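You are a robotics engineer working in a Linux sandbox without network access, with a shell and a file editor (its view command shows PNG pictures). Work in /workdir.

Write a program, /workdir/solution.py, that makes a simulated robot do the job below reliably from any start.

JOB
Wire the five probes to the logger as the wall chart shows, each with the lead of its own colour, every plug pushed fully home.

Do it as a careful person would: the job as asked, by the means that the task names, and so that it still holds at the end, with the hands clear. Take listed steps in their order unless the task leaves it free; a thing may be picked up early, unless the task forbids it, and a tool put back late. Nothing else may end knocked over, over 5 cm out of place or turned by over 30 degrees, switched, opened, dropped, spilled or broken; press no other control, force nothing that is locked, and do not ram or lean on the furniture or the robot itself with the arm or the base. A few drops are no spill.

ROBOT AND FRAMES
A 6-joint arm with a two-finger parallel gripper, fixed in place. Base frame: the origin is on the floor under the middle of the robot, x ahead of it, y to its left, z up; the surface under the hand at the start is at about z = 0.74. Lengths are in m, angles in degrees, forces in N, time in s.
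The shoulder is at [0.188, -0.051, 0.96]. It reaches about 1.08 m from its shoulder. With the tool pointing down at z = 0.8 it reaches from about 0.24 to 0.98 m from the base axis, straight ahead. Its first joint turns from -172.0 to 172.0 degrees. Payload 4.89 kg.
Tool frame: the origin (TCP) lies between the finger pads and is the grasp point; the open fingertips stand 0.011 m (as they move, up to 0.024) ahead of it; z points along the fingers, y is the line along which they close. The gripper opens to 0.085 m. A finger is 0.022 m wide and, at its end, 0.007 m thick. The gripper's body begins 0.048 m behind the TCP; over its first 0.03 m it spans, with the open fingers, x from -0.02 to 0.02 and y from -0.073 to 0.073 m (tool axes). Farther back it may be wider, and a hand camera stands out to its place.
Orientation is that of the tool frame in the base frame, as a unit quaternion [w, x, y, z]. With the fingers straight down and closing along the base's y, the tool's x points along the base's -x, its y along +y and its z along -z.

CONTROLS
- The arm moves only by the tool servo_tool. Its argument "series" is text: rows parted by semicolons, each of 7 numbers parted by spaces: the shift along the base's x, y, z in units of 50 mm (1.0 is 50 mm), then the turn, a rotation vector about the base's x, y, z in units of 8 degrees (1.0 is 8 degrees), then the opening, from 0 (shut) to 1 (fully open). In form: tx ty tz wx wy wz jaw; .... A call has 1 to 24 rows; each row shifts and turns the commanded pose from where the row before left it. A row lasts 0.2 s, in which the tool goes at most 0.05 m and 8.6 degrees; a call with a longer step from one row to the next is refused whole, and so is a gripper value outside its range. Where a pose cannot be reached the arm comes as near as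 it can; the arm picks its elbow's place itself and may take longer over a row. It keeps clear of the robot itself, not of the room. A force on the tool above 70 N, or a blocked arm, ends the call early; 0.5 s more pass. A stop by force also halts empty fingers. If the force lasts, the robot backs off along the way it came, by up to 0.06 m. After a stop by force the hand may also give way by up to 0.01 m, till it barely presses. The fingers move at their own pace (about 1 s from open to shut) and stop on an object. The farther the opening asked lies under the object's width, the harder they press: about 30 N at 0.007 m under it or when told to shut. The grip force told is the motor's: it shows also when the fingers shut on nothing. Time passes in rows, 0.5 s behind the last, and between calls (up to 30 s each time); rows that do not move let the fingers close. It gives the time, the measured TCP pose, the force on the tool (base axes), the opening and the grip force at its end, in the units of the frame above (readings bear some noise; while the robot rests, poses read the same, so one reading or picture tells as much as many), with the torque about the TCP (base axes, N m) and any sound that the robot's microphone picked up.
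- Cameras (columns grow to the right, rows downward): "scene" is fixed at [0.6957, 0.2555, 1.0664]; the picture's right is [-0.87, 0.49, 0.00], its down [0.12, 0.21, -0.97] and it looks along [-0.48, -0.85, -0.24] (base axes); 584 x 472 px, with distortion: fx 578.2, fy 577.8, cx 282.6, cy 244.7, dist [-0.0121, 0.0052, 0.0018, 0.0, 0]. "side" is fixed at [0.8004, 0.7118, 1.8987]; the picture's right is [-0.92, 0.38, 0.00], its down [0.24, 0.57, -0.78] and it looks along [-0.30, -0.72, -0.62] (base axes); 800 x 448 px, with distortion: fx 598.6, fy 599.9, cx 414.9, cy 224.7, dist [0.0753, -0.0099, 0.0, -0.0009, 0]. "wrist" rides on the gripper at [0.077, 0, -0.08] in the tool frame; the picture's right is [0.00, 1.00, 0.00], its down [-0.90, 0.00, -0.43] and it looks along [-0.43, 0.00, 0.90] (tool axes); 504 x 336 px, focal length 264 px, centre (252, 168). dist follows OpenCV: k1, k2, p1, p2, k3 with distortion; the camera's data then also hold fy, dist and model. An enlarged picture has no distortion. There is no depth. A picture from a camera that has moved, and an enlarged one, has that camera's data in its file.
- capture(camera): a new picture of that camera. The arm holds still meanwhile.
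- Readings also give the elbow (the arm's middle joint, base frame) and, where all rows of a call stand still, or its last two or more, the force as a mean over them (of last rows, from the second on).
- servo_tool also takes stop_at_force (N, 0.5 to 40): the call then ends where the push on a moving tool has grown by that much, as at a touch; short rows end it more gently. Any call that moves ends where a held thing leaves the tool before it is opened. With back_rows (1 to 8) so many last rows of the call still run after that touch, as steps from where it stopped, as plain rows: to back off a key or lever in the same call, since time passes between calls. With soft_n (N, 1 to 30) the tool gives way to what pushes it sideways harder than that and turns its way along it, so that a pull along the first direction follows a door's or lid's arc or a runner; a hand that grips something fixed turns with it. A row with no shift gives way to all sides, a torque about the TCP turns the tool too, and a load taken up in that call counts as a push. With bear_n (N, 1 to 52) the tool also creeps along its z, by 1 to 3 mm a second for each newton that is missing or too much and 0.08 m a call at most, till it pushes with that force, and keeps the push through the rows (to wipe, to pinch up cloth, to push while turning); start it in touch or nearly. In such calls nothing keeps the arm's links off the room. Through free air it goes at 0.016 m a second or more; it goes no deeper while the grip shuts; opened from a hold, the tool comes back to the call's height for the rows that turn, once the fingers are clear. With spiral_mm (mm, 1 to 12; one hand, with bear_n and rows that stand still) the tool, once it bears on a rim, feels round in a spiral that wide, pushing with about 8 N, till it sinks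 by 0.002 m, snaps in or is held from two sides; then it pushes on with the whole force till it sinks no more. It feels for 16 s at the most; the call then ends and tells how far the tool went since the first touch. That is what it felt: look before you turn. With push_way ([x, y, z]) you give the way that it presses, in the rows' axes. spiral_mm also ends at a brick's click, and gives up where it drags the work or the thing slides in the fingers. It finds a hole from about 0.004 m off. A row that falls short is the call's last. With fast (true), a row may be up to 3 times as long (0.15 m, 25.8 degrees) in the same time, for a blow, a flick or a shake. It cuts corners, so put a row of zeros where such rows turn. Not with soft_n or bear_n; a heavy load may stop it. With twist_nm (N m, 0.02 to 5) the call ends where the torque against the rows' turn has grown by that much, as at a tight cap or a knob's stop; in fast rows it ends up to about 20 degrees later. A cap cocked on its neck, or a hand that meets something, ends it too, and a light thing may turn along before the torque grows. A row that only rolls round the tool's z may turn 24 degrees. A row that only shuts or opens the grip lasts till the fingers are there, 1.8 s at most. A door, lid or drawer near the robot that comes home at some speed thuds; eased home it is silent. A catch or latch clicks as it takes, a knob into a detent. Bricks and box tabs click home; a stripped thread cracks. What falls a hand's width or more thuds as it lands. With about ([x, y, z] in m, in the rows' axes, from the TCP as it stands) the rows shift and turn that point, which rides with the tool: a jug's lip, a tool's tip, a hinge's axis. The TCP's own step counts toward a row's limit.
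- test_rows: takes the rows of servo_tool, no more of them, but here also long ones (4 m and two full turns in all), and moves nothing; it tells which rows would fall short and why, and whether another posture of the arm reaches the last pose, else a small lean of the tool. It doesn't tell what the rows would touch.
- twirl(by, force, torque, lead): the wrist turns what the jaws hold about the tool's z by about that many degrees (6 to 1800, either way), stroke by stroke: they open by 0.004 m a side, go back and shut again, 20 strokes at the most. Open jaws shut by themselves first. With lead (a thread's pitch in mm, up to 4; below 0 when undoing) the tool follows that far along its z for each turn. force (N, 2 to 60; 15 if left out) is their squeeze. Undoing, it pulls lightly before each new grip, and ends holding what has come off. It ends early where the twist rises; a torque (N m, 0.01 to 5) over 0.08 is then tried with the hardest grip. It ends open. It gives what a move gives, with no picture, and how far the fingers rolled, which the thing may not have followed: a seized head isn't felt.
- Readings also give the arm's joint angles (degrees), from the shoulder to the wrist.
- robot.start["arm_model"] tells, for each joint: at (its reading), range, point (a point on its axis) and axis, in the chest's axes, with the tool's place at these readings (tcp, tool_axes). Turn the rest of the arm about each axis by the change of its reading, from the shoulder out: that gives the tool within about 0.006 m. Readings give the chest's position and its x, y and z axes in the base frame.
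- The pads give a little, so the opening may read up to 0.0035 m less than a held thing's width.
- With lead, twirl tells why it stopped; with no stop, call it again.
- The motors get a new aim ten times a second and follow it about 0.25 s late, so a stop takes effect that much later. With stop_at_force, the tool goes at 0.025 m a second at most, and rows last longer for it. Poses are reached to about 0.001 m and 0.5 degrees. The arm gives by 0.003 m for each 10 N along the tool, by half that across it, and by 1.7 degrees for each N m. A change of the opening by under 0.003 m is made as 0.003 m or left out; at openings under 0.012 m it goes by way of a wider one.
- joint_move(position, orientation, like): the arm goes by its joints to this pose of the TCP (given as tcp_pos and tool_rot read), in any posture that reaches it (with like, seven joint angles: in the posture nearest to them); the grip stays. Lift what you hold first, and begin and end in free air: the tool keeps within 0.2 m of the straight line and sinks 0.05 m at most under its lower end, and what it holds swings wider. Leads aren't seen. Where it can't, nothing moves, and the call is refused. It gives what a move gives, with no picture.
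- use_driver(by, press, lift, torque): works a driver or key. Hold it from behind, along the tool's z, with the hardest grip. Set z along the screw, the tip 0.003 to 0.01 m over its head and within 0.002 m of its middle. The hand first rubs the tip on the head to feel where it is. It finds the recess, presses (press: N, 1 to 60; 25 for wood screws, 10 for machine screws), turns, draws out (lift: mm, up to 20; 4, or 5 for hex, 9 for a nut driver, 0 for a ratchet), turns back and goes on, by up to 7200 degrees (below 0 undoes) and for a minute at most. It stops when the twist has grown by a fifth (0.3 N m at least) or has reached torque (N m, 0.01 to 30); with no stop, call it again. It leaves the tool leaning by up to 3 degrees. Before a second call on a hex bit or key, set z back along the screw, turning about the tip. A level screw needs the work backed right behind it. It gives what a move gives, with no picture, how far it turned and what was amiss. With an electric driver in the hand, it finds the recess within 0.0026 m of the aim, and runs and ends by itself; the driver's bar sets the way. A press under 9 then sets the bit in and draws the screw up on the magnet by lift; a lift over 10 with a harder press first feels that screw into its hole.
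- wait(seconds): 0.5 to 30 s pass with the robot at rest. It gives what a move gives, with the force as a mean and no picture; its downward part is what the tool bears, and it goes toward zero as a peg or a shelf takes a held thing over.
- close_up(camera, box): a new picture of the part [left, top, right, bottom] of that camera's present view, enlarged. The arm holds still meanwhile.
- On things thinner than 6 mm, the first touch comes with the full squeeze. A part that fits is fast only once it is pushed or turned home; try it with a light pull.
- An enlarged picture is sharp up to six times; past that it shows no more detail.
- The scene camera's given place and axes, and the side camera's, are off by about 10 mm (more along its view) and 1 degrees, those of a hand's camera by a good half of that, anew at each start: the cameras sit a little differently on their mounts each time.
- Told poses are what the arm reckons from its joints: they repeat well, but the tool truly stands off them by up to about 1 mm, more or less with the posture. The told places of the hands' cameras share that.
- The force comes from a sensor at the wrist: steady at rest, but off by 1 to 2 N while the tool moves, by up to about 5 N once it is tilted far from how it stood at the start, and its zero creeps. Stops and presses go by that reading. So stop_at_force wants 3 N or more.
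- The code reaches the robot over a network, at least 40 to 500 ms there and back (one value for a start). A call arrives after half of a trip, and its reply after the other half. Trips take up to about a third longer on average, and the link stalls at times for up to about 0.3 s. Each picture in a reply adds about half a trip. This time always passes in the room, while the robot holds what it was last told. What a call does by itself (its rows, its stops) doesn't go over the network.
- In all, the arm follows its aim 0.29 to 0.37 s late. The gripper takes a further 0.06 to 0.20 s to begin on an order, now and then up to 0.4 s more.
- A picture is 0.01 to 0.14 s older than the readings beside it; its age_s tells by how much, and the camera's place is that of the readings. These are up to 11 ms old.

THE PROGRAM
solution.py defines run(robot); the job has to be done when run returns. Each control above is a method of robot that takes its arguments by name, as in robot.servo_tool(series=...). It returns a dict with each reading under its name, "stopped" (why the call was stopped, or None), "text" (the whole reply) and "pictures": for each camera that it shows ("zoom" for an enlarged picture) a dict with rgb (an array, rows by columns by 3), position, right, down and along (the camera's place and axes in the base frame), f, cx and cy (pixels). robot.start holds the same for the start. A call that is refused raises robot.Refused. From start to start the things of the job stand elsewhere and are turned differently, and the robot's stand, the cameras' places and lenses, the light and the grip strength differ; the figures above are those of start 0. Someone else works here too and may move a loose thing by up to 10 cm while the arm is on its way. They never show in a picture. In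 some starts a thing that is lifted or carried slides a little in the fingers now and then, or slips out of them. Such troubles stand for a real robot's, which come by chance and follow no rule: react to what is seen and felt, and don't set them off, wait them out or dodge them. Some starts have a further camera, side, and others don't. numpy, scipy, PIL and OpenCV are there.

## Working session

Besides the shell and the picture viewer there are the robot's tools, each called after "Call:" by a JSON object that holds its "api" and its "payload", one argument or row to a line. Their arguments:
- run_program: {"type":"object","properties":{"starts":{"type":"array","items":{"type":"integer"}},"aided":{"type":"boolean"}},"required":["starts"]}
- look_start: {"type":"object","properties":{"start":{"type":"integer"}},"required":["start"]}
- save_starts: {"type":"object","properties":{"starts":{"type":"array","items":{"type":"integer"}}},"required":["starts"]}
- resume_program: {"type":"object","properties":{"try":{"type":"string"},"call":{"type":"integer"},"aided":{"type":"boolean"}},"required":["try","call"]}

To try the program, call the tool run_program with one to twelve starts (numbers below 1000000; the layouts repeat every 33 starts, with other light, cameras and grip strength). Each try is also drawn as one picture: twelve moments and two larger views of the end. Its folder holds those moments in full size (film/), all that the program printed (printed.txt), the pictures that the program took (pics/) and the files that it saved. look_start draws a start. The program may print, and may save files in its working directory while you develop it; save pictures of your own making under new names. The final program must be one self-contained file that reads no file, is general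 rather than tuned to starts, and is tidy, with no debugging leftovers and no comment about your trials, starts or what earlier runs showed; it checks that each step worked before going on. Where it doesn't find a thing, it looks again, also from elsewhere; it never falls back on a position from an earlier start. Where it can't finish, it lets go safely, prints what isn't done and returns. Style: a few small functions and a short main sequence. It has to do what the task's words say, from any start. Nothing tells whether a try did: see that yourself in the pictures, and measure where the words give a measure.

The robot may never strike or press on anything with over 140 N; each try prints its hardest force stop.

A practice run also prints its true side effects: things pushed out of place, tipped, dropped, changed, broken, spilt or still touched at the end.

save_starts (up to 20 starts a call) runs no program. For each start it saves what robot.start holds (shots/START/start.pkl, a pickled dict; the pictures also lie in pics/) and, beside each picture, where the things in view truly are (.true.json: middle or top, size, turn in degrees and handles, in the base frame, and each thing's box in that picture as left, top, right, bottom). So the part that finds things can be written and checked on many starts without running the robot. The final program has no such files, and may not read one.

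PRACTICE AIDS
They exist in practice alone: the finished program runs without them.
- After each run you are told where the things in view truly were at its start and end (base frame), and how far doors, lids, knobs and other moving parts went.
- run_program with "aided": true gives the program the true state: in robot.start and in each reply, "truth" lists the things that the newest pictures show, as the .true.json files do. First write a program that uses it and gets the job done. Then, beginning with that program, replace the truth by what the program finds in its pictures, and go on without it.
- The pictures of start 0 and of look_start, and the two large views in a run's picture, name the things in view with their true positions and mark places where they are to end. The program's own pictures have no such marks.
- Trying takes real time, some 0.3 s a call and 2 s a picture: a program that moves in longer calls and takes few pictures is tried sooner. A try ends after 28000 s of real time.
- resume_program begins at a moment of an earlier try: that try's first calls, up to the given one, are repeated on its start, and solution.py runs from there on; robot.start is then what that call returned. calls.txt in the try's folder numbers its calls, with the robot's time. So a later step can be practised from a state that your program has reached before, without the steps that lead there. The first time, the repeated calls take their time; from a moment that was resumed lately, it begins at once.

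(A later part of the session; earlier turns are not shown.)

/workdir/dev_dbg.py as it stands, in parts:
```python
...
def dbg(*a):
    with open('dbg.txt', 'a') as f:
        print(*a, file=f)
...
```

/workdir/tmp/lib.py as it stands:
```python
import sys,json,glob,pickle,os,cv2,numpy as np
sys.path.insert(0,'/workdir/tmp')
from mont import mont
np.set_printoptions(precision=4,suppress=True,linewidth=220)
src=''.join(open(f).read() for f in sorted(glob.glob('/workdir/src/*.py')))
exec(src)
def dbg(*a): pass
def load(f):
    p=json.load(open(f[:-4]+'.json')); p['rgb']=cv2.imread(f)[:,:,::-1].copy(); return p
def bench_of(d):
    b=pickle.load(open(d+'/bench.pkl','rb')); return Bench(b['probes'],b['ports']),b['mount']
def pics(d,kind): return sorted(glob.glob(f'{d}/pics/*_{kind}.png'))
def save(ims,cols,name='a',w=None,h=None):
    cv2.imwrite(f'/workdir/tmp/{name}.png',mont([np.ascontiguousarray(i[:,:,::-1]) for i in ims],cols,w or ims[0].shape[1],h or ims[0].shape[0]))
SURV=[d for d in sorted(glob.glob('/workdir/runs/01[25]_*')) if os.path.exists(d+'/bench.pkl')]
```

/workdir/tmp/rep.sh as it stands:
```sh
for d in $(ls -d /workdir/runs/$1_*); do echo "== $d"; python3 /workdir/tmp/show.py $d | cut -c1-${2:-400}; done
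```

Call:
{"api": "run_program", "payload": {
  "starts": [132,136,145,117,119,91,92,94,129,73,77,67]
}}

```text
start 132: the program ran to its end; ended at 890 s after 416 calls; force stops 0; side effects: none; picture: runs/061_start132/film.png
truly, at the start (base frame, m): red lead middle [0.206, -0.447, 0.744]; red plug middle [0.167, -0.609, 0.746], turned 84.0 degrees; red plug middle [0.145, -0.553, 0.747], turned 70.0 degrees; yellow lead middle [0.154, -0.464, 0.751]; yellow plug middle [0.205, -0.329, 0.746], turned -56.0 degrees; yellow plug middle [0.231, -0.384, 0.746], turned -39.0 degrees; blue lead middle [0.545, -0.254, 0.743]; blue plug middle [0.378, -0.243, 0.746], turned 171.0 degrees; blue plug middle [0.429, -0.211, 0.746], turned 143.0 degrees; green lead middle [0.065, -0.732, 0.743]; green plug middle [-0.032, -0.601, 0.746], turned 139.0 degrees; green plug middle [0.027, -0.611, 0.746], turned 109.0 degrees; white lead middle [0.286, -0.439, 0.744]; white plug middle [0.422, -0.348, 0.746], turned 87.0 degrees; white plug middle [0.407, -0.4, 0.746], turned 99.0 degrees
truly, at the end (base frame, m): red lead middle [0.301, -0.41, 0.759]; red plug middle [0.243, -0.581, 0.774], turned 67.0 degrees; red plug middle [0.481, -0.344, 0.801], turned -132.0 degrees; yellow lead middle [0.255, -0.455, 0.763]; yellow plug middle [0.448, -0.376, 0.801], turned -129.0 degrees; yellow plug middle [0.178, -0.646, 0.774], turned -53.0 degrees; blue lead middle [0.284, -0.419, 0.762]; blue plug middle [0.276, -0.549, 0.774], turned -93.0 degrees; blue plug middle [0.416, -0.409, 0.801], turned 143.0 degrees; green lead middle [0.217, -0.477, 0.757]; green plug middle [0.383, -0.441, 0.801], turned -36.0 degrees; green plug middle [0.146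, -0.679, 0.774], turned -25.0 degrees; white lead middle [0.199, -0.459, 0.754]; white plug middle [0.351, -0.474, 0.801], turned 46.0 degrees; white plug middle [0.211, -0.614, 0.774], turned -128.0 degrees
All ten plugs are home.

start 136: the program ran to its end; ended at 1008 s after 462 calls; force stops 0; side effects: none; picture: runs/061_start136/film.png
truly, at the start (base frame, m): red lead middle [0.151, -0.657, 0.744]; red plug middle [0.027, -0.768, 0.746], turned -56.0 degrees; red plug middle [0.04, -0.708, 0.746], turned 24.0 degrees; yellow lead middle [0.164, -0.616, 0.745]; yellow plug middle [0.183, -0.448, 0.747], turned -108.0 degrees; yellow plug middle [0.21, -0.506, 0.747], turned -99.0 degrees; blue lead middle [0.443, -0.366, 0.743]; blue plug middle [0.318, -0.254, 0.746], turned 128.0 degrees; blue plug middle [0.376, -0.272, 0.746], turned 100.0 degrees; green lead middle [-0.055, -0.853, 0.743]; green plug middle [-0.145, -0.713, 0.746], turned 133.0 degrees; green plug middle [-0.09, -0.735, 0.746], turned 99.0 degrees; white lead middle [0.206, -0.511, 0.743]; white plug middle [0.323, -0.391, 0.746], turned 85.0 degrees; white plug middle [0.312, -0.451, 0.746], turned 126.0 degrees
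truly, at the end (base frame, m): red lead middle [0.221, -0.588, 0.768]; red plug middle [0.173, -0.722, 0.774], turned 45.0 degrees; red plug middle [0.409, -0.485, 0.801], turned -123.0 degrees; yellow lead middle [0.195, -0.61, 0.761]; yellow plug middle [0.377, -0.517, 0.801], turned 5.0 degrees; yellow plug middle [0.107, -0.788, 0.774], turned -142.0 degrees; blue lead middle [0.219, -0.536, 0.76]; blue plug middle [0.345, -0.55, 0.801], turned -134.0 degrees; blue plug middle [0.204, -0.689, 0.774], turned 61.0 degrees; green lead middle [0.113, -0.628, 0.771]; green plug middle [0.312, -0.583, 0.801], turned 41.0 degrees; green plug middle [0.075, -0.82, 0.774], turned 16.0 degrees; white lead middle [0.125, -0.612, 0.766]; white plug middle [0.28, -0.615, 0.801], turned 36.0 degrees; white plug middle [0.14, -0.755, 0.774], turned 55.0 degrees
All ten plugs are home.

start 145: the program ran to its end; ended at 1052 s after 442 calls; force stops 0; side effects: none; picture: runs/061_start145/film.png
truly, at the start (base frame, m): red lead middle [0.174, -0.614, 0.746]; red plug middle [0.055, -0.731, 0.747], turned 41.0 degrees; red plug middle [0.064, -0.669, 0.747], turned 35.0 degrees; yellow lead middle [0.167, -0.61, 0.744]; yellow plug middle [0.202, -0.445, 0.746], turned 49.0 degrees; yellow plug middle [0.227, -0.506, 0.747], turned -106.0 degrees; blue lead middle [0.53, -0.407, 0.743]; blue plug middle [0.383, -0.325, 0.746], turned 141.0 degrees; blue plug middle [0.443, -0.331, 0.746], turned 110.0 degrees; green lead middle [0.108, -0.674, 0.744]; green plug middle [-0.06, -0.671, 0.746], turned -142.0 degrees; green plug middle [-0.006, -0.637, 0.746], turned -81.0 degrees; white lead middle [0.284, -0.536, 0.743]; white plug middle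 [0.353, -0.389, 0.746], turned 174.0 degrees; white plug middle [0.367, -0.439, 0.746], turned 47.0 degrees
truly, at the end (base frame, m): red lead middle [0.304, -0.527, 0.763]; red plug middle [0.481, -0.485, 0.801], turned -135.0 degrees; red plug middle [0.243, -0.723, 0.774], turned -172.0 degrees; yellow lead middle [0.257, -0.588, 0.762]; yellow plug middle [0.178, -0.788, 0.774], turned -128.0 degrees; yellow plug middle [0.448, -0.518, 0.801], turned -164.0 degrees; blue lead middle [0.294, -0.556, 0.785]; blue plug middle [0.276, -0.69, 0.774], turned -135.0 degrees; blue plug middle [0.416, -0.55, 0.801], turned 47.0 degrees; green lead middle [0.209, -0.632, 0.761]; green plug middle [0.383, -0.583, 0.801], turned -147.0 degrees; green plug middle [0.146, -0.82, 0.774], turned -140.0 degrees; white lead middle [0.187, -0.604, 0.754]; white plug middle [0.351, -0.615, 0.801], turned -136.0 degrees; white plug middle [0.211, -0.755, 0.774], turned -7.0 degrees
All ten plugs are home.

start 117: the program ran to its end; ended at 851 s after 365 calls; force stops 0; side effects: none; picture: runs/061_start117/film.png
truly, at the start (base frame, m): red lead middle [0.211, -0.575, 0.743]; red plug middle [0.085, -0.684, 0.746], turned -150.0 degrees; red plug middle [0.118, -0.633, 0.746], turned -179.0 degrees; yellow lead middle [0.04, -0.469, 0.743]; yellow plug middle [0.202, -0.428, 0.746], turned 6.0 degrees; yellow plug middle [0.163, -0.474, 0.746], turned 28.0 degrees; blue lead middle [0.538, -0.197, 0.743]; blue plug middle [0.372, -0.177, 0.746], turned -166.0 degrees; blue plug middle [0.425, -0.148, 0.746], turned -174.0 degrees; green lead middle [0.006, -0.687, 0.743]; green plug middle [-0.125, -0.59, 0.746], turned 155.0 degrees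; green plug middle [-0.065, -0.582, 0.746], turned 126.0 degrees; white lead middle [0.224, -0.374, 0.744]; white plug middle [0.328, -0.244, 0.746], turned 107.0 degrees; white plug middle [0.321, -0.304, 0.746], turned 101.0 degrees
truly, at the end (base frame, m): red lead middle [0.277, -0.453, 0.769]; red plug middle [0.208, -0.617, 0.774], turned -114.0 degrees; red plug middle [0.445, -0.379, 0.801], turned -157.0 degrees; yellow lead middle [0.219, -0.48, 0.757]; yellow plug middle [0.412, -0.411, 0.801], turned 56.0 degrees; yellow plug middle [0.143, -0.681, 0.774], turned 44.0 degrees; blue lead middle [0.243, -0.432, 0.757]; blue plug middle [0.24, -0.584, 0.774], turned 44.0 degrees; blue plug middle [0.38, -0.444, 0.801], turned 53.0 degrees; green lead middle [0.163, -0.514, 0.758]; green plug middle [0.348, -0.477, 0.801], turned 47.0 degrees; green plug middle [0.11, -0.714, 0.774], turned 45.0 degrees; white lead middle [0.223, -0.482, 0.764]; white plug middle [0.175, -0.649, 0.774], turned 83.0 degrees; white plug middle [0.315, -0.509, 0.801], turned -81.0 degrees
All ten plugs are home.

start 119: the program ran to its end; ended at 752 s after 349 calls; force stops 0; side effects: none; picture: runs/061_start119/film.png
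truly, at the start (base frame, m): red lead middle [0.164, -0.64, 0.746]; red plug middle [0.046, -0.751, 0.746], turned 96.0 degrees; red plug middle [0.052, -0.691, 0.746], turned -145.0 degrees; yellow lead middle [0.133, -0.666, 0.743]; yellow plug middle [0.151, -0.5, 0.746], turned 56.0 degrees; yellow plug middle [0.18, -0.553, 0.746], turned 82.0 degrees; blue lead middle [0.347, -0.464, 0.743]; blue plug middle [0.311, -0.303, 0.746], turned -96.0 degrees; blue plug middle [0.357, -0.34, 0.746], turned 94.0 degrees; green lead middle [0.06, -0.859, 0.743]; green plug middle [-0.085, -0.786, 0.746], turned 166.0 degrees; green plug middle [-0.028, -0.768, 0.746], turned 136.0 degrees; white lead middle [0.301, -0.488, 0.744]; white plug middle [0.415, -0.366, 0.747], turned -142.0 degrees; white plug middle [0.406, -0.428, 0.747], turned -138.0 degrees; clipboard middle [-0.141, -1.018, 0.749], turned -131.0 degrees
truly, at the end (base frame, m): red lead middle [0.287, -0.525, 0.76]; red plug middle [0.481, -0.485, 0.801], turned -42.0 degrees; red plug middle [0.243, -0.723, 0.774], turned -85.0 degrees; yellow lead middle [0.251, -0.595, 0.762]; yellow plug middle [0.448, -0.518, 0.801], turned -133.0 degrees; yellow plug middle [0.178, -0.788, 0.774], turned -124.0 degrees; blue lead middle [0.288, -0.533, 0.757]; blue plug middle [0.416, -0.55, 0.801], turned 86.0 degrees; blue plug middle [0.276, -0.69, 0.774], turned -82.0 degrees; green lead middle [0.192, -0.622, 0.762]; green plug middle [0.383, -0.583, 0.801], turned -133.0 degrees; green plug middle [0.146, -0.82, 0.774], turned 32.0 degrees; white lead middle [0.25, -0.604, 0.756]; white plug middle [0.211, -0.755, 0.774], turned -4.0 degrees; white plug middle [0.351, -0.615, 0.801], turned 48.0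 degrees
All ten plugs are home.

start 91: the program ran to its end; ended at 844 s after 392 calls; force stops 0; side effects: none; picture: runs/061_start91/film.png
truly, at the start (base frame, m): red lead middle [0.14, -0.501, 0.743]; red plug middle [0.095, -0.66, 0.746], turned -42.0 degrees; red plug middle [0.078, -0.606, 0.746], turned -178.0 degrees; yellow lead middle [0.226, -0.425, 0.744]; yellow plug middle [0.316, -0.285, 0.747], turned -128.0 degrees; yellow plug middle [0.317, -0.344, 0.746], turned 26.0 degrees; blue lead middle [0.528, -0.201, 0.743]; blue plug middle [0.374, -0.137, 0.746], turned 152.0 degrees; blue plug middle [0.433, -0.124, 0.746], turned 124.0 degrees; green lead middle [0.101, -0.829, 0.743]; green plug middle [-0.014, -0.739, 0.746], turned -157.0 degrees; green plug middle [0.046, -0.74, 0.746], turned 41.0 degrees; white lead middle [0.25, -0.302, 0.743]; white plug middle [0.408, -0.245, 0.746], turned 3.0 degrees; white plug middle [0.372, -0.295, 0.746], turned 10.0 degrees
truly, at the end (base frame, m): red lead middle [0.302, -0.391, 0.756]; red plug middle [0.243, -0.581, 0.774], turned -50.0 degrees; red plug middle [0.481, -0.344, 0.801], turned 45.0 degrees; yellow lead middle [0.265, -0.46, 0.757]; yellow plug middle [0.178, -0.646, 0.774], turned -151.0 degrees; yellow plug middle [0.448, -0.376, 0.801], turned -123.0 degrees; blue lead middle [0.289, -0.398, 0.762]; blue plug middle [0.276, -0.549, 0.774], turned 17.0 degrees; blue plug middle [0.416, -0.409, 0.801], turned 39.0 degrees; green lead middle [0.189, -0.487, 0.764]; green plug middle [0.383, -0.441, 0.801], turned 37.0 degrees; green plug middle [0.146, -0.679, 0.774], turned 28.0 degrees; white lead middle [0.197, -0.451, 0.764]; white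 plug middle [0.351, -0.474, 0.801], turned 40.0 degrees; white plug middle [0.211, -0.614, 0.774], turned 149.0 degrees
All ten plugs are home.

start 92: the program ran to its end; ended at 760 s after 365 calls; force stops 0; side effects: none; picture: runs/061_start92/film.png
truly, at the start (base frame, m): red lead middle [0.174, -0.594, 0.743]; red plug middle [0.119, -0.751, 0.746], turned -113.0 degrees; red plug middle [0.103, -0.693, 0.746], turned -112.0 degrees; yellow lead middle [0.232, -0.618, 0.743]; yellow plug middle [0.242, -0.452, 0.746], turned 83.0 degrees; yellow plug middle [0.273, -0.503, 0.746], turned 93.0 degrees; blue lead middle [0.594, -0.299, 0.743]; blue plug middle [0.43, -0.265, 0.746], turned 163.0 degrees; blue plug middle [0.485, -0.241, 0.746], turned 135.0 degrees; green lead middle [0.122, -0.94, 0.743]; green plug middle [0.051, -0.82, 0.746], turned 167.0 degrees; green plug middle [0.111, -0.828, 0.746], turned -113.0 degrees; white lead middle [0.327, -0.495, 0.743]; white plug middle [0.313, -0.328, 0.746], turned 88.0 degrees; white plug middle [0.343, -0.38, 0.746], turned 59.0 degrees
truly, at the end (base frame, m): red lead middle [0.34, -0.508, 0.756]; red plug middle [0.279, -0.687, 0.774], turned 27.0 degrees; red plug middle [0.516, -0.45, 0.801], turned 39.0 degrees; yellow lead middle [0.289, -0.557, 0.757]; yellow plug middle [0.484, -0.482, 0.801], turned -131.0 degrees; yellow plug middle [0.214, -0.752, 0.774], turned 23.0 degrees; blue lead middle [0.323, -0.5, 0.762]; blue plug middle [0.311, -0.655, 0.774], turned 31.0 degrees; blue plug middle [0.451, -0.515, 0.801], turned 30.0 degrees; green lead middle [0.244, -0.59, 0.761]; green plug middle [0.419, -0.547, 0.801], turned 42.0 degrees; green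 plug middle [0.181, -0.785, 0.774], turned 42.0 degrees; white lead middle [0.257, -0.557, 0.76]; white plug middle [0.386, -0.58, 0.801], turned 40.0 degrees; white plug middle [0.246, -0.72, 0.774], turned 30.0 degrees
All ten plugs are home.

start 94: the program ran to its end; ended at 820 s after 397 calls; force stops 0; side effects: none; picture: runs/061_start94/film.png
truly, at the start (base frame, m): red lead middle [0.325, -0.592, 0.744]; red plug middle [0.19, -0.687, 0.746], turned 43.0 degrees; red plug middle [0.221, -0.635, 0.746], turned -133.0 degrees; yellow lead middle [0.409, -0.511, 0.744]; yellow plug middle [0.498, -0.371, 0.747], turned -125.0 degrees; yellow plug middle [0.51, -0.438, 0.747], turned -136.0 degrees; blue lead middle [0.687, -0.27, 0.743]; blue plug middle [0.533, -0.204, 0.746], turned 151.0 degrees; blue plug middle [0.592, -0.191, 0.746], turned 124.0 degrees; green lead middle [0.216, -0.863, 0.746]; green plug middle [0.126, -0.75, 0.746], turned 175.0 degrees; green plug middle [0.184, -0.767, 0.746], turned -170.0 degrees; white lead middle [0.448, -0.41, 0.743]; white plug middle [0.48, -0.246, 0.746], turned 36.0 degrees; white plug middle [0.504, -0.302, 0.746], turned -151.0 degrees
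truly, at the end (base frame, m): red lead middle [0.398, -0.444, 0.76]; red plug middle [0.349, -0.617, 0.774], turned -178.0 degrees; red plug middle [0.587, -0.379, 0.801], turned -8.0 degrees; yellow lead middle [0.368, -0.492, 0.76]; yellow plug middle [0.284, -0.682, 0.774], turned 34.0 degrees; yellow plug middle [0.554, -0.412, 0.801], turned -160.0 degrees; blue lead middle [0.376, -0.455, 0.76]; blue plug middle [0.382, -0.584, 0.774], turned 80.0 degrees; blue plug middle [0.522, -0.444, 0.801], turned 48.0 degrees; green lead middle [0.326, -0.512, 0.756]; green plug middle [0.489, -0.477, 0.801], turned -122.0 degrees; green plug middle [0.252, -0.714, 0.774], turned 41.0 degrees; white lead middle [0.353, -0.544, 0.764]; white plug middle [0.457, -0.509, 0.801], turned 45.0 degrees; white plug middle [0.317, -0.649, 0.774], turned 45.0 degrees
All ten plugs are home.

start 129: the program ran to its end; ended at 971 s after 404 calls; force stops 0; side effects: none; picture: runs/061_start129/film.png
truly, at the start (base frame, m): red lead middle [0.171, -0.546, 0.743]; red plug middle [0.043, -0.655, 0.746], turned 169.0 degrees; red plug middle [0.056, -0.587, 0.746], turned 35.0 degrees; yellow lead middle [0.178, -0.574, 0.744]; yellow plug middle [0.185, -0.413, 0.746], turned 120.0 degrees; yellow plug middle [0.195, -0.452, 0.747], turned -89.0 degrees; blue lead middle [0.56, -0.252, 0.743]; blue plug middle [0.419, -0.163, 0.746], turned 142.0 degrees; blue plug middle [0.479, -0.16, 0.746], turned 114.0 degrees; green lead middle [0.016, -0.798, 0.743]; green plug middle [-0.118, -0.699, 0.746], turned 154.0 degrees; green plug middle [-0.057, -0.7, 0.746], turned 119.0 degrees; white lead middle [0.331, -0.533, 0.743]; white plug middle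 [0.397, -0.391, 0.746], turned 97.0 degrees; white plug middle [0.424, -0.445, 0.746], turned 52.0 degrees
truly, at the end (base frame, m): red lead middle [0.307, -0.463, 0.757]; red plug middle [0.243, -0.652, 0.774], turned 29.0 degrees; red plug middle [0.481, -0.414, 0.801], turned -133.0 degrees; yellow lead middle [0.263, -0.526, 0.77]; yellow plug middle [0.178, -0.717, 0.774], turned 85.0 degrees; yellow plug middle [0.448, -0.447, 0.801], turned -135.0 degrees; blue lead middle [0.276, -0.48, 0.768]; blue plug middle [0.276, -0.619, 0.774], turned 84.0 degrees; blue plug middle [0.416, -0.479, 0.801], turned -134.0 degrees; green lead middle [0.194, -0.552, 0.768]; green plug middle [0.383, -0.512, 0.801], turned -135.0 degrees; green plug middle [0.146, -0.749, 0.774], turned 111.0 degrees; white lead middle [0.197, -0.52, 0.754]; white plug middle [0.351, -0.545, 0.801], turned -125.0 degrees; white plug middle [0.211, -0.684, 0.774], turned -98.0 degrees
All ten plugs are home.

start 73: the program ran to its end; ended at 1028 s after 475 calls; force stops 0; side effects: none; picture: runs/061_start73/film.png
truly, at the start (base frame, m): red lead middle [0.425, -0.426, 0.743]; red plug middle [0.495, -0.578, 0.746], turned -80.0 degrees; red plug middle [0.443, -0.548, 0.746], turned -69.0 degrees; yellow lead middle [0.311, -0.432, 0.743]; yellow plug middle [0.32, -0.265, 0.746], turned 61.0 degrees; yellow plug middle [0.352, -0.316, 0.746], turned 100.0 degrees; blue lead middle [0.545, 0.013, 0.743]; blue plug middle [0.383, -0.024, 0.746], turned -173.0 degrees; blue plug middle [0.423, 0.021, 0.746], turned 160.0 degrees; green lead middle [0.553, -0.651, 0.743]; green plug middle [0.403, -0.713, 0.746], turned -145.0 degrees; green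 plug middle [0.427, -0.657, 0.746], turned -175.0 degrees; white lead middle [0.543, -0.23, 0.743]; white plug middle [0.531, -0.064, 0.746], turned 105.0 degrees; white plug middle [0.569, -0.11, 0.746], turned 70.0 degrees
truly, at the end (base frame, m): red lead middle [0.479, -0.223, 0.758]; red plug middle [0.583, -0.053, 0.801], turned -79.0 degrees; red plug middle [0.583, -0.389, 0.774], turned 72.0 degrees; yellow lead middle [0.533, -0.29, 0.767]; yellow plug middle [0.583, -0.099, 0.801], turned -90.0 degrees; yellow plug middle [0.583, -0.481, 0.774], turned -114.0 degrees; blue lead middle [0.484, -0.235, 0.759]; blue plug middle [0.583, -0.343, 0.774], turned 41.0 degrees; blue plug middle [0.583, -0.145, 0.801], turned 93.0 degrees; green lead middle [0.501, -0.34, 0.766]; green plug middle [0.583, -0.527, 0.774], turned 89.0 degrees; green plug middle [0.583, -0.191, 0.801], turned 87.0 degrees; white lead middle [0.488, -0.312, 0.755]; white plug middle [0.583, -0.237, 0.801], turned 94.0 degrees; white plug middle [0.583, -0.435, 0.774], turned 80.0 degrees
All ten plugs are home.

start 77: the program ran to its end; ended at 882 s after 349 calls; force stops 0; side effects: none; picture: runs/061_start77/film.png
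truly, at the start (base frame, m): red lead middle [0.239, -0.707, 0.744]; red plug middle [0.161, -0.855, 0.746], turned -58.0 degrees; red plug middle [0.155, -0.795, 0.746], turned 30.0 degrees; yellow lead middle [0.308, -0.634, 0.744]; yellow plug middle [0.457, -0.564, 0.746], turned 107.0 degrees; yellow plug middle [0.422, -0.594, 0.746], turned 153.0 degrees; blue lead middle [0.68, -0.436, 0.743]; blue plug middle [0.61, -0.306, 0.746], turned 146.0 degrees; blue plug middle [0.67, -0.317, 0.746], turned -114.0 degrees; green lead middle [0.137, -0.884, 0.743]; green plug middle [0.008, -0.796, 0.746], turned 173.0 degrees; green plug middle [0.066, -0.778, 0.746], turned 135.0 degrees; white lead middle [0.371, -0.501, 0.743]; white plug middle [0.429, -0.345, 0.746], turned 78.0 degrees; white plug middle [0.445, -0.403, 0.746], turned 61.0 degrees
truly, at the end (base frame, m): red lead middle [0.358, -0.552, 0.757]; red plug middle [0.314, -0.723, 0.774], turned 45.0 degrees; red plug middle [0.552, -0.485, 0.801], turned -124.0 degrees; yellow lead middle [0.349, -0.598, 0.766]; yellow plug middle [0.249, -0.788, 0.774], turned -138.0 degrees; yellow plug middle [0.519, -0.518, 0.801], turned -171.0 degrees; blue lead middle [0.391, -0.534, 0.759]; blue plug middle [0.346, -0.69, 0.774], turned 50.0 degrees; blue plug middle [0.486, -0.55, 0.801], turned -128.0 degrees; green lead middle [0.264, -0.622, 0.759]; green plug middle [0.454, -0.583, 0.801], turned -3.0 degrees; green plug middle [0.216, -0.82, 0.774], turned 28.0 degrees; white lead middle [0.289, -0.616, 0.762]; white plug middle [0.281, -0.755, 0.774], turned 44.0 degrees; white plug middle [0.421, -0.615, 0.801], turned 25.0 degrees
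All ten plugs are home.

start 67: the program ran to its end; ended at 1624 s after 722 calls; force stops 0; side effects: none; picture: runs/061_start67/film.png
truly, at the start (base frame, m): red lead middle [0.262, -0.751, 0.744]; red plug middle [0.142, -0.867, 0.746], turned 84.0 degrees; red plug middle [0.162, -0.81, 0.746], turned 29.0 degrees; yellow lead middle [0.224, -0.67, 0.743]; yellow plug middle [0.242, -0.505, 0.746], turned 57.0 degrees; yellow plug middle [0.271, -0.557, 0.746], turned 89.0 degrees; blue lead middle [0.591, -0.477, 0.743]; blue plug middle [0.467, -0.365, 0.746], turned 132.0 degrees; blue plug middle [0.527, -0.372, 0.746], turned 105.0 degrees; green lead middle [0.11, -0.894, 0.743]; green plug middle [-0.025, -0.805, 0.746], turned 158.0 degrees; green plug middle [0.034, -0.793, 0.746], turned 133.0 degrees; white lead middle [0.345, -0.61, 0.743]; white plug middle [0.445, -0.508, 0.746], turned 124.0 degrees; white plug middle [0.462, -0.565, 0.746], turned 83.0 degrees
truly, at the end (base frame, m): red lead middle [0.351, -0.595, 0.764]; red plug middle [0.279, -0.758, 0.774], turned -180.0 degrees; red plug middle [0.516, -0.52, 0.801], turned -134.0 degrees; yellow lead middle [0.301, -0.66, 0.772]; yellow plug middle [0.214, -0.823, 0.774], turned 127.0 degrees; yellow plug middle [0.483, -0.553, 0.801], turned -124.0 degrees; blue lead middle [0.31, -0.577, 0.757]; blue plug middle [0.311, -0.726, 0.774], turned 2.0 degrees; blue plug middle [0.451, -0.585, 0.801], turned 47.0 degrees; green lead middle [0.228, -0.66, 0.758]; green plug middle [0.419, -0.618, 0.801], turned 43.0 degrees; green plug middle [0.181, -0.855, 0.774], turned -43.0 degrees; white lead middle [0.283, -0.693, 0.758]; white plug middle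 [0.246, -0.791, 0.774], turned -144.0 degrees; white plug middle [0.386, -0.651, 0.801], turned 60.0 degrees
All ten plugs are home.
```

```bash
cd /workdir; sh tmp/rep.sh 061 380 | sed 's/| down [0-9.]* [0-3]\.[0-9] False //g'
```

```text
== /workdir/runs/061_start117
2 SCAN 192  | PICK w(-0.058 -0.152 86 s0.92) 0 | closer [w(-0.058 -0.153 86 s0.98)] | grip 208 0.013 [-0.2 -0.2 1.] -0.1 | hoist [0.32 -0.16 0.] | spiral 3 [-0.4 12.8 1.3] sank None | push False -18.0 [0.0 -1.2 0.8] -1.6 | depth [-0.5047 13.4523 0.7006] | !move 282 r3F [0.012 -0.012 0.000] [-1.3 3.3 3.2] | spiral 10 [-0.3 10.7 0.3] sank None | push True -15
6 SCAN 530  | PICK g(0.460 -0.264 -170 s0.89) 30 | closer [g(0.460 -0.267 -171 s0.89)] | grip 552 0.0133 [-0.1 0.4 1.1] -0.7 | hoist [0.3 -0.2 0.] | !move 561 None [-0.099 -0.000 -0.161] [0.5 0.3 0.4] | !move 568 None [-0.124 -0.051 -0.299] [2.8 -0.3 -0.7] | spiral 3 [-0.2 14.0 -0.5] sank None | push True -17.9 [-1.6 -3.3 2.2] 19.9
OK 0:r 1:r 3:w 4:y 5:y 7:g 8:b 9:b
outs 10 -1.2 0.4 0.81 []
All ten plugs are home.
== /workdir/runs/061_start119
0 SCAN 33  | PICK w(-0.076 -0.105 85 s0.89) 0 | closer [w(-0.079 -0.105 86 s0.99)] | grip 46 0.0129 [-0.6 -0.6 0.] -0.1 | hoist [0.3 -0.24 0.] | spiral 3 [0.0 12.8 0.8] sank None | push True -9.7 [0.6 -4.7 1.5] -0.4 | !move 114 r2F [0.000 0.000 -0.009] [-2.1 2.5 4.]
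OK 1:w 2:y 3:y 4:b 5:b 6:r 7:r 8:g 9:g
outs 10 -0.4 0.0 0.97 []
All ten plugs are home.
== /workdir/runs/061_start129
2 SCAN 278  | PICK y(0.134 -0.203 120 s0.78 c0.39) 0 | closer [y(0.132 -0.203 122 s0.80 c0.46)] | PICK y(0.143 -0.179 136 s0.72 c0.53) 0 | closer [y(0.141 -0.180 136 s0.80 c0.63)] | PICK y~(0.183 -0.138 -50 s0.56 c0.19) 0 | closer [y~(0.181 -0.140 -50 s0.53 c0.19)] | !move 302 r3F [0.000 -0.000 0.003] [0.2 0.5 1.6] | down 3.8 1.5 True | grip 304 0.0036 [0.2 -0.2 0.8] 3.7 | set 
9 SCAN 785  | PICK b(-0.271 -0.191 -176 s0.89) 0 | closer [b(-0.270 -0.194 -173 s0.96)] | grip 802 0.0129 [-0.2 0.2 0.4] 0.0 | hoist [0.3 -0.2 0.] | spiral 3 [1.2 9.8 -2.4] sank None | push False -11.5 [-0.0 -5.1 2.2] -6.2 | depth [1.6228 17.9391 -3.9078] | grip 900 0.0076 [-0.2 0. 0.] -0.7 | push True -37.8 [-0.7 -4.1 2.7] -2.1
OK 0:w 1:w 3:r 4:r 5:y 6:y 7:g 8:g 10:b
outs 10 -0.2 0.2 0.9 []
All ten plugs are home.
== /workdir/runs/061_start132
2 SCAN 197  | PICK None None | PICK r(0.292 -0.101 -66 s0.89 c0.26) 0 | closer [r(0.292 -0.101 -64 s0.92 c0.27)] | PICK r~(0.268 -0.072 -60 s0.73 c0.27) 0 | closer [r~(0.273 -0.068 -60 s0.64 c0.30)] | !move 214 r3F [-0.000 -0.000 0.004] [0.6 0. 2.2] | down 4.6 1.8 True | grip 215 0.004 [-1.1 0.6 2.7] 4.3 | set down [0.319 -0.142 0.024] [0.040 0.022 0.] | !move 217 r2: the held 
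10 SCAN 813  | PICK b(0.309 -0.218 -98 s0.87) 0 | closer [b(0.309 -0.218 -97 s0.97)] | grip 829 0.0128 [0.4 1.6 0.] 0.4 | spiral 3 [0.2 11.2 0.1] sank None | push True -15.2 [-0.8 -3.8 -1.6] -0.4 | grip 875 0.0076 [0.5 0.7 0.7] 0.0 | push False -37.4 [-0.8 -5.7 2.8] -2.4
OK 0:w 1:w 3:N 4:r 5:y 6:y 7:g 8:g 9:b
outs 20 -0.6 3.0 0.97 ['out port 3 3.0 1.35']
All ten plugs are home.
== /workdir/runs/061_start136
1 SCAN 206  | PICK r(0.296 -0.259 -90 s0.85) 0 -13 | closer [r(0.295 -0.260 -90 s0.93 c0.01)] | !move 216 None [0. -0.000 0.084] [0.9 -1.3 1.] | !move 220 None [0.070 0.193 -0.148] [1.3 -1.2 0.1]
5 SCAN 433  | PICK w(-0.095 -0.139 84 s0.70) 0 | closer [w(-0.097 -0.140 85 s0.97)] | grip 449 0.0129 [-0.6 -0.8 -0.1] -0.3 | hoist [0.3 -0.2 0.] | !move 463 r10F [-0.000 0.000 0.000] [3.1 -2.8 1.8] | spiral 3 [0.1 11.7 -0.0] sank None | push True -10.3 [1.1 -4.1 2.9] -2.0
6 SCAN 504  | PICK None None
7 SCAN 512  | PICK w(-0.037 -0.058 36 s0.58 c0.52) 20 | closer [w(-0.036 -0.057 33 s0.88 c0.34)] | down 0.4 9.9 False | !move 527 None [-0.002 -0.000 -0.005] [-1. 0.1 -0.2]
8 SCAN 536  | grip 554 0.0133 [0.3 1.2 -0.1] 0.2 | unplug True [-0.2 -0.9 -0.1] pop | hoist [0.29 -0.2 0.] | spiral 3 [0.2 9.1 -0.0] sank None | push True -10.2 [-2.1 -40.4 6.8] -1.4
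OK 0:r 2:r 3:y 4:y 9:w 10:b 11:b 12:g 13:g
outs 10 -0.4 0.6 0.83 []
All ten plugs are home.
== /workdir/runs/061_start145
2 SCAN 212  | PICK r(0.361 -0.147 -92 s0.88 c0.18) 0 | closer [r(0.363 -0.146 -93 s0.89 c0.14)] | PICK r(0.308 -0.170 -97 s0.87 c0.20) 0 | closer [r(0.307 -0.170 -96 s0.92 c0.18)] | PICK r~(0.236 -0.162 85 s0.59 c0.09) 0 | closer [r~(0.233 -0.161 85 s0.66 c0.17)] | down 2.3 13.7 False | grip 245 0.0033 [5.1 -5.2 13.3] 2.0 | set down [0.251 -0.134 0.024] [0.128 0.014 0.] | !move
7 SCAN 649  | PICK y(0.201 -0.200 79 s0.85 c0.12) 0 | closer [y(0.199 -0.199 80 s0.86 c0.11)] | PICK y(0.228 -0.248 159 s0.70 c0.13) 0 | closer [y(0.229 -0.249 166 s0.67 c0.10)] | PICK y~(0.269 -0.217 75 s1.00 c0.19) 0 | closer [y~(0.278 -0.219 70 s1.00 c0.04)] | !move 689 r3F [0.000 0.000 0.000] [-0.4 -0.3 1.3] | down 0.6 1.1 True | grip 691 0.0022 [-0.3 -0.3 0.8] 0.5 | set do
OK 0:w 1:w 3:r 4:r 5:g 6:g 8:y 9:y 10:b 11:b
outs 10 0.0 0.4 0.98 []
All ten plugs are home.
== /workdir/runs/061_start67
2 SCAN 184  | PICK None None
3 SCAN 192  | PICK None None | PICK w~(0.094 -0.033 50 s0.69) 30 | closer [w~(0.099 -0.036 60 s0.64)] | down 1.7 10.8 False | grip 209 0.0027 [0.4 3.3 11.] 1.4 | set down [0.098 -0.136 0.025] [-0.118 0.016 0.] | !move 232 r7F [-0.000 -0.000 0.001] [1.2 -0.1 0.5]
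6 SCAN 404  | PICK y(0.093 -0.216 123 s0.88) 0 | closer [y(0.093 -0.215 122 s0.94)] | grip 422 0.0132 [-0.5 0.4 0.7] 0.3 | hoist [0.28 -0.2 0.] | spiral 3 [0.8 4.0 1.7] sank None | spiral 10 [0.5 4.7 0.3] sank None | spiral -4 [0.4 7.1 -0.5] sank None | spiral 16 [0.5 2.4 0.9] sank None | set down [-0.04 -0.12 0.029] [0. 0. 0.]
8 SCAN 642  | PICK y(0.216 -0.207 140 s0.37 c0.04) 0 | closer []
9 SCAN 666  | grip 683 0.0132 [-0.8 -1. 1.] -0.6 | unplug True [0.9 -0.2 0.5] pop | hoist [0.28 -0.2 0.] | spiral 3 [0.5 9.9 -0.6] sank None | push True -11.1 [-1.1 -3.8 3.7] -1.5
10 SCAN 773 
11 SCAN 782  | PICK y(0.204 -0.205 -34 s0.50 c0.11) 0 | closer [y(0.205 -0.204 -34 s0.70 c0.15)]
12 SCAN 798  | PICK y~(0.179 -0.238 145 s0.61) 0 | closer [y~(0.177 -0.238 145 s0.60)] | grip 820 0.0027 [-0.8 -0.2 3.1] 0.3 | set down [0.179 -0.160 0.024] [0.060 -0.079 0.]
13 SCAN 858 
14 SCAN 867  | PICK y(0.204 -0.130 -36 s0.48 c0.34) 0 | closer []
15 SCAN 880  | grip 898 0.0132 [-2.2 -2.9 0.8] 0.1 | unplug True [0.6 -0.2 0.1] pop | hoist [0.28 -0.2 0.] | spiral 3 [0.5 9.0 0.0] sank None | push True -11.4 [-0.5 -3.6 3.1] -2.1
16 SCAN 986 
17 SCAN 994  | PICK y(0.144 -0.187 -26 s0.60 c0.12) 0 | closer [y(0.144 -0.186 -28 s0.60 c0.14)]
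18 SCAN 1009  | PICK y~(0.100 -0.165 -125 s0.96) 0 | closer [y~(0.095 -0.160 -125 s1.00)] | grip 1028 0.0032 [0.4 -0.7 2.7] 0.4 | set down [0.090 -0.154 0.024] [0.049 -0.085 0.]
19 SCAN 1062  | PICK y(0.121 -0.206 -84 s0.42 c0.08) 0 | closer [y(0.122 -0.204 -85 s0.42 c0.13)]
20 SCAN 1077 
21 SCAN 1085  | grip 1102 0.0127 [-1.5 -1.7 0.] -0.7 | unplug True [0.7 -0.7 -0.6] pop | hoist [0.28 -0.2 0.] | spiral 3 [0.4 9.2 -0.6] sank None | push True -11.1 [-2.1 -3.5 2.9] -1.6
26 SCAN 1518  | PICK y(0.244 -0.160 -32 s0.78 c0.45) 0 | closer [y(0.244 -0.158 -32 s0.76 c0.44)] | grip 1536 0.0127 [1.9 0.5 2.5] 0.1 | !move 1537 r1F [-0.000 -0.000 -0.029] [1.3 -1.1 1.3] | set down [0.24 -0.24 0.029] [0. 0. 0.]
OK 0:r 1:r 4:w 5:w 7:y 22:g 23:g 24:b 25:b 27:y
outs 10 0.2 1.0 0.88 []
All ten plugs are home.
== /workdir/runs/061_start73
1 SCAN 126  | PICK w(0.374 -0.207 -116 s0.86) 0 | closer [w(0.375 -0.206 -114 s0.98)] | grip 139 0.0133 [-0.5 -0.1 0.3] 0.0 | spiral 3 [-1.0 11.7 1.6] sank None | push True -9.7 [-0.5 -1.5 2.5] -1.1 | !move 166 r2F [0. 0.000 -0.018] [-0.7 0.2 0.8]
4 SCAN 307  | PICK y(0.174 -0.243 80 s0.90) 0 | closer [y(0.175 -0.242 81 s0.92 c0.02)] | grip 321 0.0133 [-0.4 0.4 0.9] 0.0 | hoist [0.28 -0.2 0.] | spiral 3 [-1.4 7.8 0.7] sank None | spiral 10 [-1.3 2.2 0.1] sank None | spiral -4 [-1.3 5.9 -0.3] sank None | spiral 16 [-1.1 1.9 -0.0] sank None | set down [-0.06 -0.18 0.029] [0. 0. 0.]
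5 SCAN 436  | PICK y(-0.064 -0.172 18 s0.84) 0 | closer [y(-0.065 -0.168 14 s0.81)] | grip 450 0.0133 [-0.6 0.6 0.5] 0.1 | hoist [0.27 -0.2 0.] | spiral 3 [-1.0 9.1 6.7] None | push False -11.0 [-0.5 -6.5 2.5] -1.0 | depth [-0.9175 18.3641 7.1365] | grip 541 0.0 [-0.5 1.3 0.2] -0.1
6 SCAN 552  | PICK y~(0.197 -0.150 75 s0.93 c0.08) 0 | closer [y~(0.194 -0.148 75 s1.00 c0.09)] | !move 564 r3F [-0.000 0. 0.004] [-0.8 0.6 1.2] | down 4.0 0.9 True | grip 565 0.003 [-2.2 1.2 3.] 3.7 | set down [0.202 -0.167 0.024] [0.057 -0.012 0.] | !move 579 r7F [0.000 -0.000 0.003] [-0.5 1.5 2.8]
OK 0:w 2:r 3:r 7:y 8:y 9:b 10:b 11:g 12:g
outs 10 0.0 0.4 0.83 []
All ten plugs are home.
== /workdir/runs/061_start77
0 SCAN 43  | PICK r(0.405 -0.073 -82 s0.75) 0 | closer [r(0.406 -0.073 -85 s0.93)] | grip 63 0.0128 [0.1 0. 0.3] 0.2 | hoist [0.22 -0.2 0.] | !move 90 r14F [-0.001 -0.001 -0.004] [-2.9 -2.9 -2.6] | spiral 3 [-0.3 10.8 1.3] sank None | push True -15.8 [-0.4 -4.3 2.2] -0.7
2 SCAN 213  | PICK w(-0.075 -0.144 105 s0.88) 0 | closer [w(-0.074 -0.145 108 s0.97)] | grip 232 0.0128 [-0.2 0.1 0.4] 0.1 | hoist [0.3 -0.24 0.] | !move 247 r10F [0.000 -0.000 0.000] [-3. -2.5 -3.3] | spiral 3 [-0.3 11.0 0.4] sank None | push True -14.0 [-0.4 -3.6 1.8] -4.6
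6 SCAN 555  | PICK g(0.511 -0.175 -159 s0.83) 0 | closer [g(0.511 -0.175 -161 s0.95 c0.02)] | grip 575 0.0128 [0. 0. 0.4] 0.1 | hoist [0.3 -0.2 0.] | !move 604 r14F [-0.002 -0.003 -0.010] [-2.8 -2.6 -2.5] | spiral 3 [-0.3 8.5 0.5] sank None | push True -16.2 [-1.8 -3.6 2.8] -0.2
OK 1:r 3:w 4:y 5:y 7:g 8:b 9:b
outs 10 -0.2 0.2 0.8 []
All ten plugs are home.
== /workdir/runs/061_start91
0 SCAN 35  | PICK y(0.026 -0.126 98 s0.84) 0 | closer [y(0.025 -0.127 100 s0.96 c0.21)] | PICK y(-0.016 -0.169 97 s0.86 c0.11) 0 | closer [y(-0.017 -0.170 98 s0.95 c0.16)] | PICK y~(0.074 -0.119 -80 s1.00) 0 | closer [y~(0.080 -0.117 -80 s0.98 c0.05)] | down 0.7 5.0 False | grip 62 0.0032 [0. 0.7 5.9] 0.5 | set down [0.114 -0.111 0.024] [-0.054 -0.008 0.]
10 SCAN 793  | PICK b(0.303 -0.223 -107 s0.86) 0 | closer [b(0.302 -0.222 -106 s0.96)] | grip 808 0.0128 [-0.1 -0.1 1.1] 0.2 | spiral 3 [-0.2 10.6 0.4] sank None | push True -11.2 [0.4 -3.6 1.2] -0.3 | !move 838 r2F [0.000 0.000 -0.011] [-0.5 0.1 1.4]
OK 1:y 2:y 3:r 4:r 5:w 6:w 7:g 8:g 9:b
outs 10 -0.6 0.2 0.97 []
All ten plugs are home.
== /workdir/runs/061_start92
1 SCAN 119  | PICK y(0.282 -0.216 -96 s0.89) 0 | closer [y(0.282 -0.216 -94 s0.92)] | grip 134 0.0129 [0.2 -0.4 -0.2] -0.9 | spiral 3 [-1.1 10.9 0.4] sank None | push True -10.6 [-0.1 -2.5 -0.4] 0.2 | !move 162 r2F [0.000 0.000 -0.002] [-3.3 2.9 3.]
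OK 0:y 2:r 3:r 4:w 5:w 6:g 7:g 8:b 9:b
outs 10 -0.2 0.4 0.84 []
All ten plugs are home.
== /workdir/runs/061_start94
0 SCAN 32  | PICK y(-0.034 -0.078 96 s0.76 c0.22) 0 | closer [y(-0.034 -0.080 100 s0.94 c0.25)] | PICK None None | PICK y~(0.028 -0.069 -80 s0.70 c0.13) 10 | closer [y~(0.025 -0.069 -80 s0.71 c0.17)] | down 1.6 13.5 False | grip 54 0.0029 [7. -3.6 12.5] 1.8 | set down [0.058 -0.191 0.024] [-0.058 -0.008 0.] | !move 59 None [-0.003 0.001 -0.005] [0. 0.3 -0.7] | !move 70 r7F [0.0
4 SCAN 315  | PICK y(0.289 -0.202 -97 s0.87) 0 | closer [y(0.289 -0.202 -96 s0.90)] | grip 330 0.0127 [0. 0.1 0.1] -0.6 | spiral 3 [-0.9 10.2 0.1] sank None | push False -20.8 [1.2 -3.6 -0.1] 0.3 | depth [-0.8537 10.7568 -0.2107] | !move 361 r3F [0.01 -0.010 -0.000] [-2.5 4.1 1.1] | spiral 10 [-0.7 12.4 0.2] sank None | push True -15.2 [-0.0 -3.6 0.2] 3.6
OK 1:r 2:r 3:y 5:w 6:w 7:g 8:g 9:b 10:b
outs 10 -0.8 -0.4 0.92 []
All ten plugs are home.
```

```bash
cd /workdir && cat > tmp/spirals.py <<'EOF'
import re,glob,numpy as np
rows=[]
for f in sorted(glob.glob('/workdir/runs/0*/dbg.txt')):
    run=f.split('/')[3]
    if int(run[:3])<28 or 49<int(run[:3])<61: continue
    ls=[l for l in open(f) if '!move' not in l]
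    for i,l in enumerate(ls):
        m=re.match(r'  spiral (\S* ?)\[(.*?)\](.*)',l)
        if not m: continue
        v=np.array(m[2].split(),float); nxt=ls[i+1].split() if i+1<len(ls) else ['-','-','-']
        rows.append((v,'sank' in m[3],m[1],' '.join(nxt[:3]) if nxt[0]=='push' else nxt[0],run))
good=np.array([r[0] for r in rows if r[3].startswith('push True')])
print(len(good),np.percentile(good,[0,1,5,50,95,99,100],axis=0).round(1).T, sum(not r[1] for r in rows if r[3].startswith('push True')))
for r in sorted(rows,key=lambda r:r[0][1]):
    if not r[3].startswith('push True') or abs(r[0][2])>3.3 or r[0][1]<8 or not r[1]: print(r[0].round(1),*r[1:])
EOF
python3 tmp/spirals.py; ls runs/061_start67/pics | wc -l; cat tmp/hovers.py | head -30
```

```text
559 [[-1.4 -1.3 -1.  -0.   0.9  1.4  1.7]
 [ 7.3  8.2  9.  11.  12.8 13.6 15.2]
 [-6.5 -2.6 -1.4  0.3  1.8  2.7  3.7]] 0
[ 0.   0.6 -0.2] True 9  set 043_start70
[2.2 1.2 5.7] False -4  set 043_start70
[-1.2  1.9 -0.1] True 16  set 061_start73
[-0.   2.   0.1] True 9  set 043_start57
[-1.4  2.3  0.2] True 10  spiral 061_start73
[0.5 2.5 1. ] True 16  set 061_start67
[-0.   2.5  0.4] True -4  spiral 036_start40
[-0.   3.1 -3.2] True 2  spiral 043_start70
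[-0.1  3.4  0.1] True 9  spiral 049_start54
[0.1 3.5 1.6] True 2  spiral 036_start40
[-0.2  3.7  0.1] True 9  spiral 049_start54
[-0.3  3.7  3.1] True  spiral 035_start12
[0.8 4.  1.7] True 3  spiral 061_start67
[0.2 4.1 0.1] True 9  spiral 042_start36
[0.8 4.1 5.7] False 2  spiral 043_start70
[ 0.4  4.1 -2. ] True 2  spiral 043_start57
[ 0.3  4.2 -0. ] True 10  spiral 061_start132
[-0.4  4.2  0.4] True 10  spiral 061_start145
[0.5 4.7 0.3] True 10  spiral 061_start67
[-1.4  4.7  0.2] True 10  spiral 061_start92
[-0.2  4.7 -2.1] True 2  spiral 049_start54
[-1.6  4.8  0.1] True 10  spiral 061_start73
[ 0.4  4.8 -2.5] True 2  spiral 042_start36
[-0.1  4.8 -0. ] True 4  - 036_start40
[-0.3  4.9  1.5] True  - 035_start12
[0.2 5.8 1.7] True 2  spiral 036_start40
[-0.2  5.8  0.4] True 10  spiral 061_start77
[0.5 5.9 6.1] False 9  spiral 043_start70
[-1.5  6.  -0.4] True 3  spiral 061_start92
[-0.3  6.   1.7] True 3  spiral 061_start77
[-1.3  6.  -0.4] True -4  spiral 061_start73
[ 0.4  6.3 -4.5] True 3  spiral 061_start132
[-0.8  6.4  4.3] True  push False -11.6 034_start37
[-1.2  6.4  0.7] True 3  spiral 061_start73
[ 0.1  6.5 -2.6] True 3  spiral 061_start145
[-0.3  6.9  3.2] True 2  spiral 043_start79
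[ 1.   7.  -5.8] True  push False -18.7 028_start46
[ 0.5  7.1 -0.5] True -4  spiral 061_start67
[0.7 7.2 1. ] True 2  spiral 049_start99
[-0.6  7.3  4.6] True  push False -10.3 034_start37
[0.4 7.3 2.2] True 3  spiral 061_start67
[-0.3  7.3 -6.5] True  push True -17.5 034_start66
[-11.6   7.5   2.5] False 2  spiral 049_start103
[-0.2  7.7 -1. ] True 2  spiral 049_start54
[-1.4  7.8  0.8] True 3  spiral 061_start73
[0.7 7.8 3.6] True 2  spiral 041_start1007
[0.5 7.9 3.3] True 2  spiral 049_start112
[-0.3  8.   0.1] True  push False -23.9 035_start12
[0.5 8.4 3.3] True 2  push True -10.4 049_start99
[0.2 8.8 0.1] True 10  spiral 036_start40
[ 0.6  9.  -3.8] True 2  push True -10.9 043_start58
[0.1 9.1 2.4] True 2  push False -21.1 049_start112
[2.  9.2 7. ] False 2  push False -10.0 043_start70
[-1.1  9.2  6.8] False 3  push False -11.0 061_start73
[-0.4  9.2  2.5] True 2  push False -18.2 043_start51
[-0.1  9.4  1.5] True 2  push False -20.8 043_start57
[-0.2  9.5 -0.4] True -4  push False -19.9 049_start54
[ 1.2  9.9 -2.4] True 3  push False -11.5 061_start129
[-0.9 10.3  0.2] True 3  push False -20.8 061_start94
[ 0.6 10.3  4.8] True 2  push False -11.3 041_start1007
[-0.2 10.4  0.6] True 2  push False -20.6 043_start48
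[-0.1 10.5  4.9] True 9  push False -21.8 049_start103
[-1.1 11.   3.7] True 3  push True -10.4 061_start92
[ 0.  11.3  1.8] True 2  push False -18.4 042_start43
[ 0.8 12.1 -4.1] True 2  push True -11.4 043_start58
[ 0.1 12.3  2.1] True 2  push False -22.5 043_start57
[-1.1 12.3 -1.5] True  push False -13.9 034_start37
[ 1.  12.6 -3.5] True 2  push True -11.0 043_start58
[-0.4 12.8  1.3] True 3  push False -18.0 061_start117
[ 1.1 13.6 -3.5] True 2  push True -11.3 043_start58
[-3.4 15.9  2.7] False 2  push False -10.6 041_start1007
[ -0.9  20.7 -10. ] True 2  push False -11.3 041_start1007
248
# hovers.py run k... : k-th low wrist pictures (hover looks)
from lib import *
d='/workdir/runs/'+sys.argv[1]; b,m=bench_of(d)
fs=[]; cyc=-1; n=0
for f in pics(d,'wrist')[1:]:
    z=json.load(open(f[:-4]+'.json'))['position'][2]
    if abs(z-1.134)<0.006: n+=1; cyc=(n-1)//3
    elif z<0.98 and cyc>=0: fs.append((cyc,f))
ims=[]
for c,f in fs:
    if len(sys.argv)<=2 or str(c) in sys.argv[2:]:
        im=load(f)['rgb']; im=np.ascontiguousarray(np.clip(im*(130/np.median(im.max(2))),0,255).astype(np.uint8)[20:260,92:412])
        im=cv2.resize(im,None,fx=1.5,fy=1.5,interpolation=cv2.INTER_CUBIC)
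        cv2.putText(im,str(c),(3,14),0,0.6,(255,0,255),2); ims.append(im)
save(ims,4)
```

```bash
cd /workdir/tmp && python3 hovers.py 061_start67 6 7 8 11 12 14 17 18 19 26 27; ls -la a.png
```

```text
-rw-r--r-- 1 agent agent 2370583 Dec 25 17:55 a.png
```

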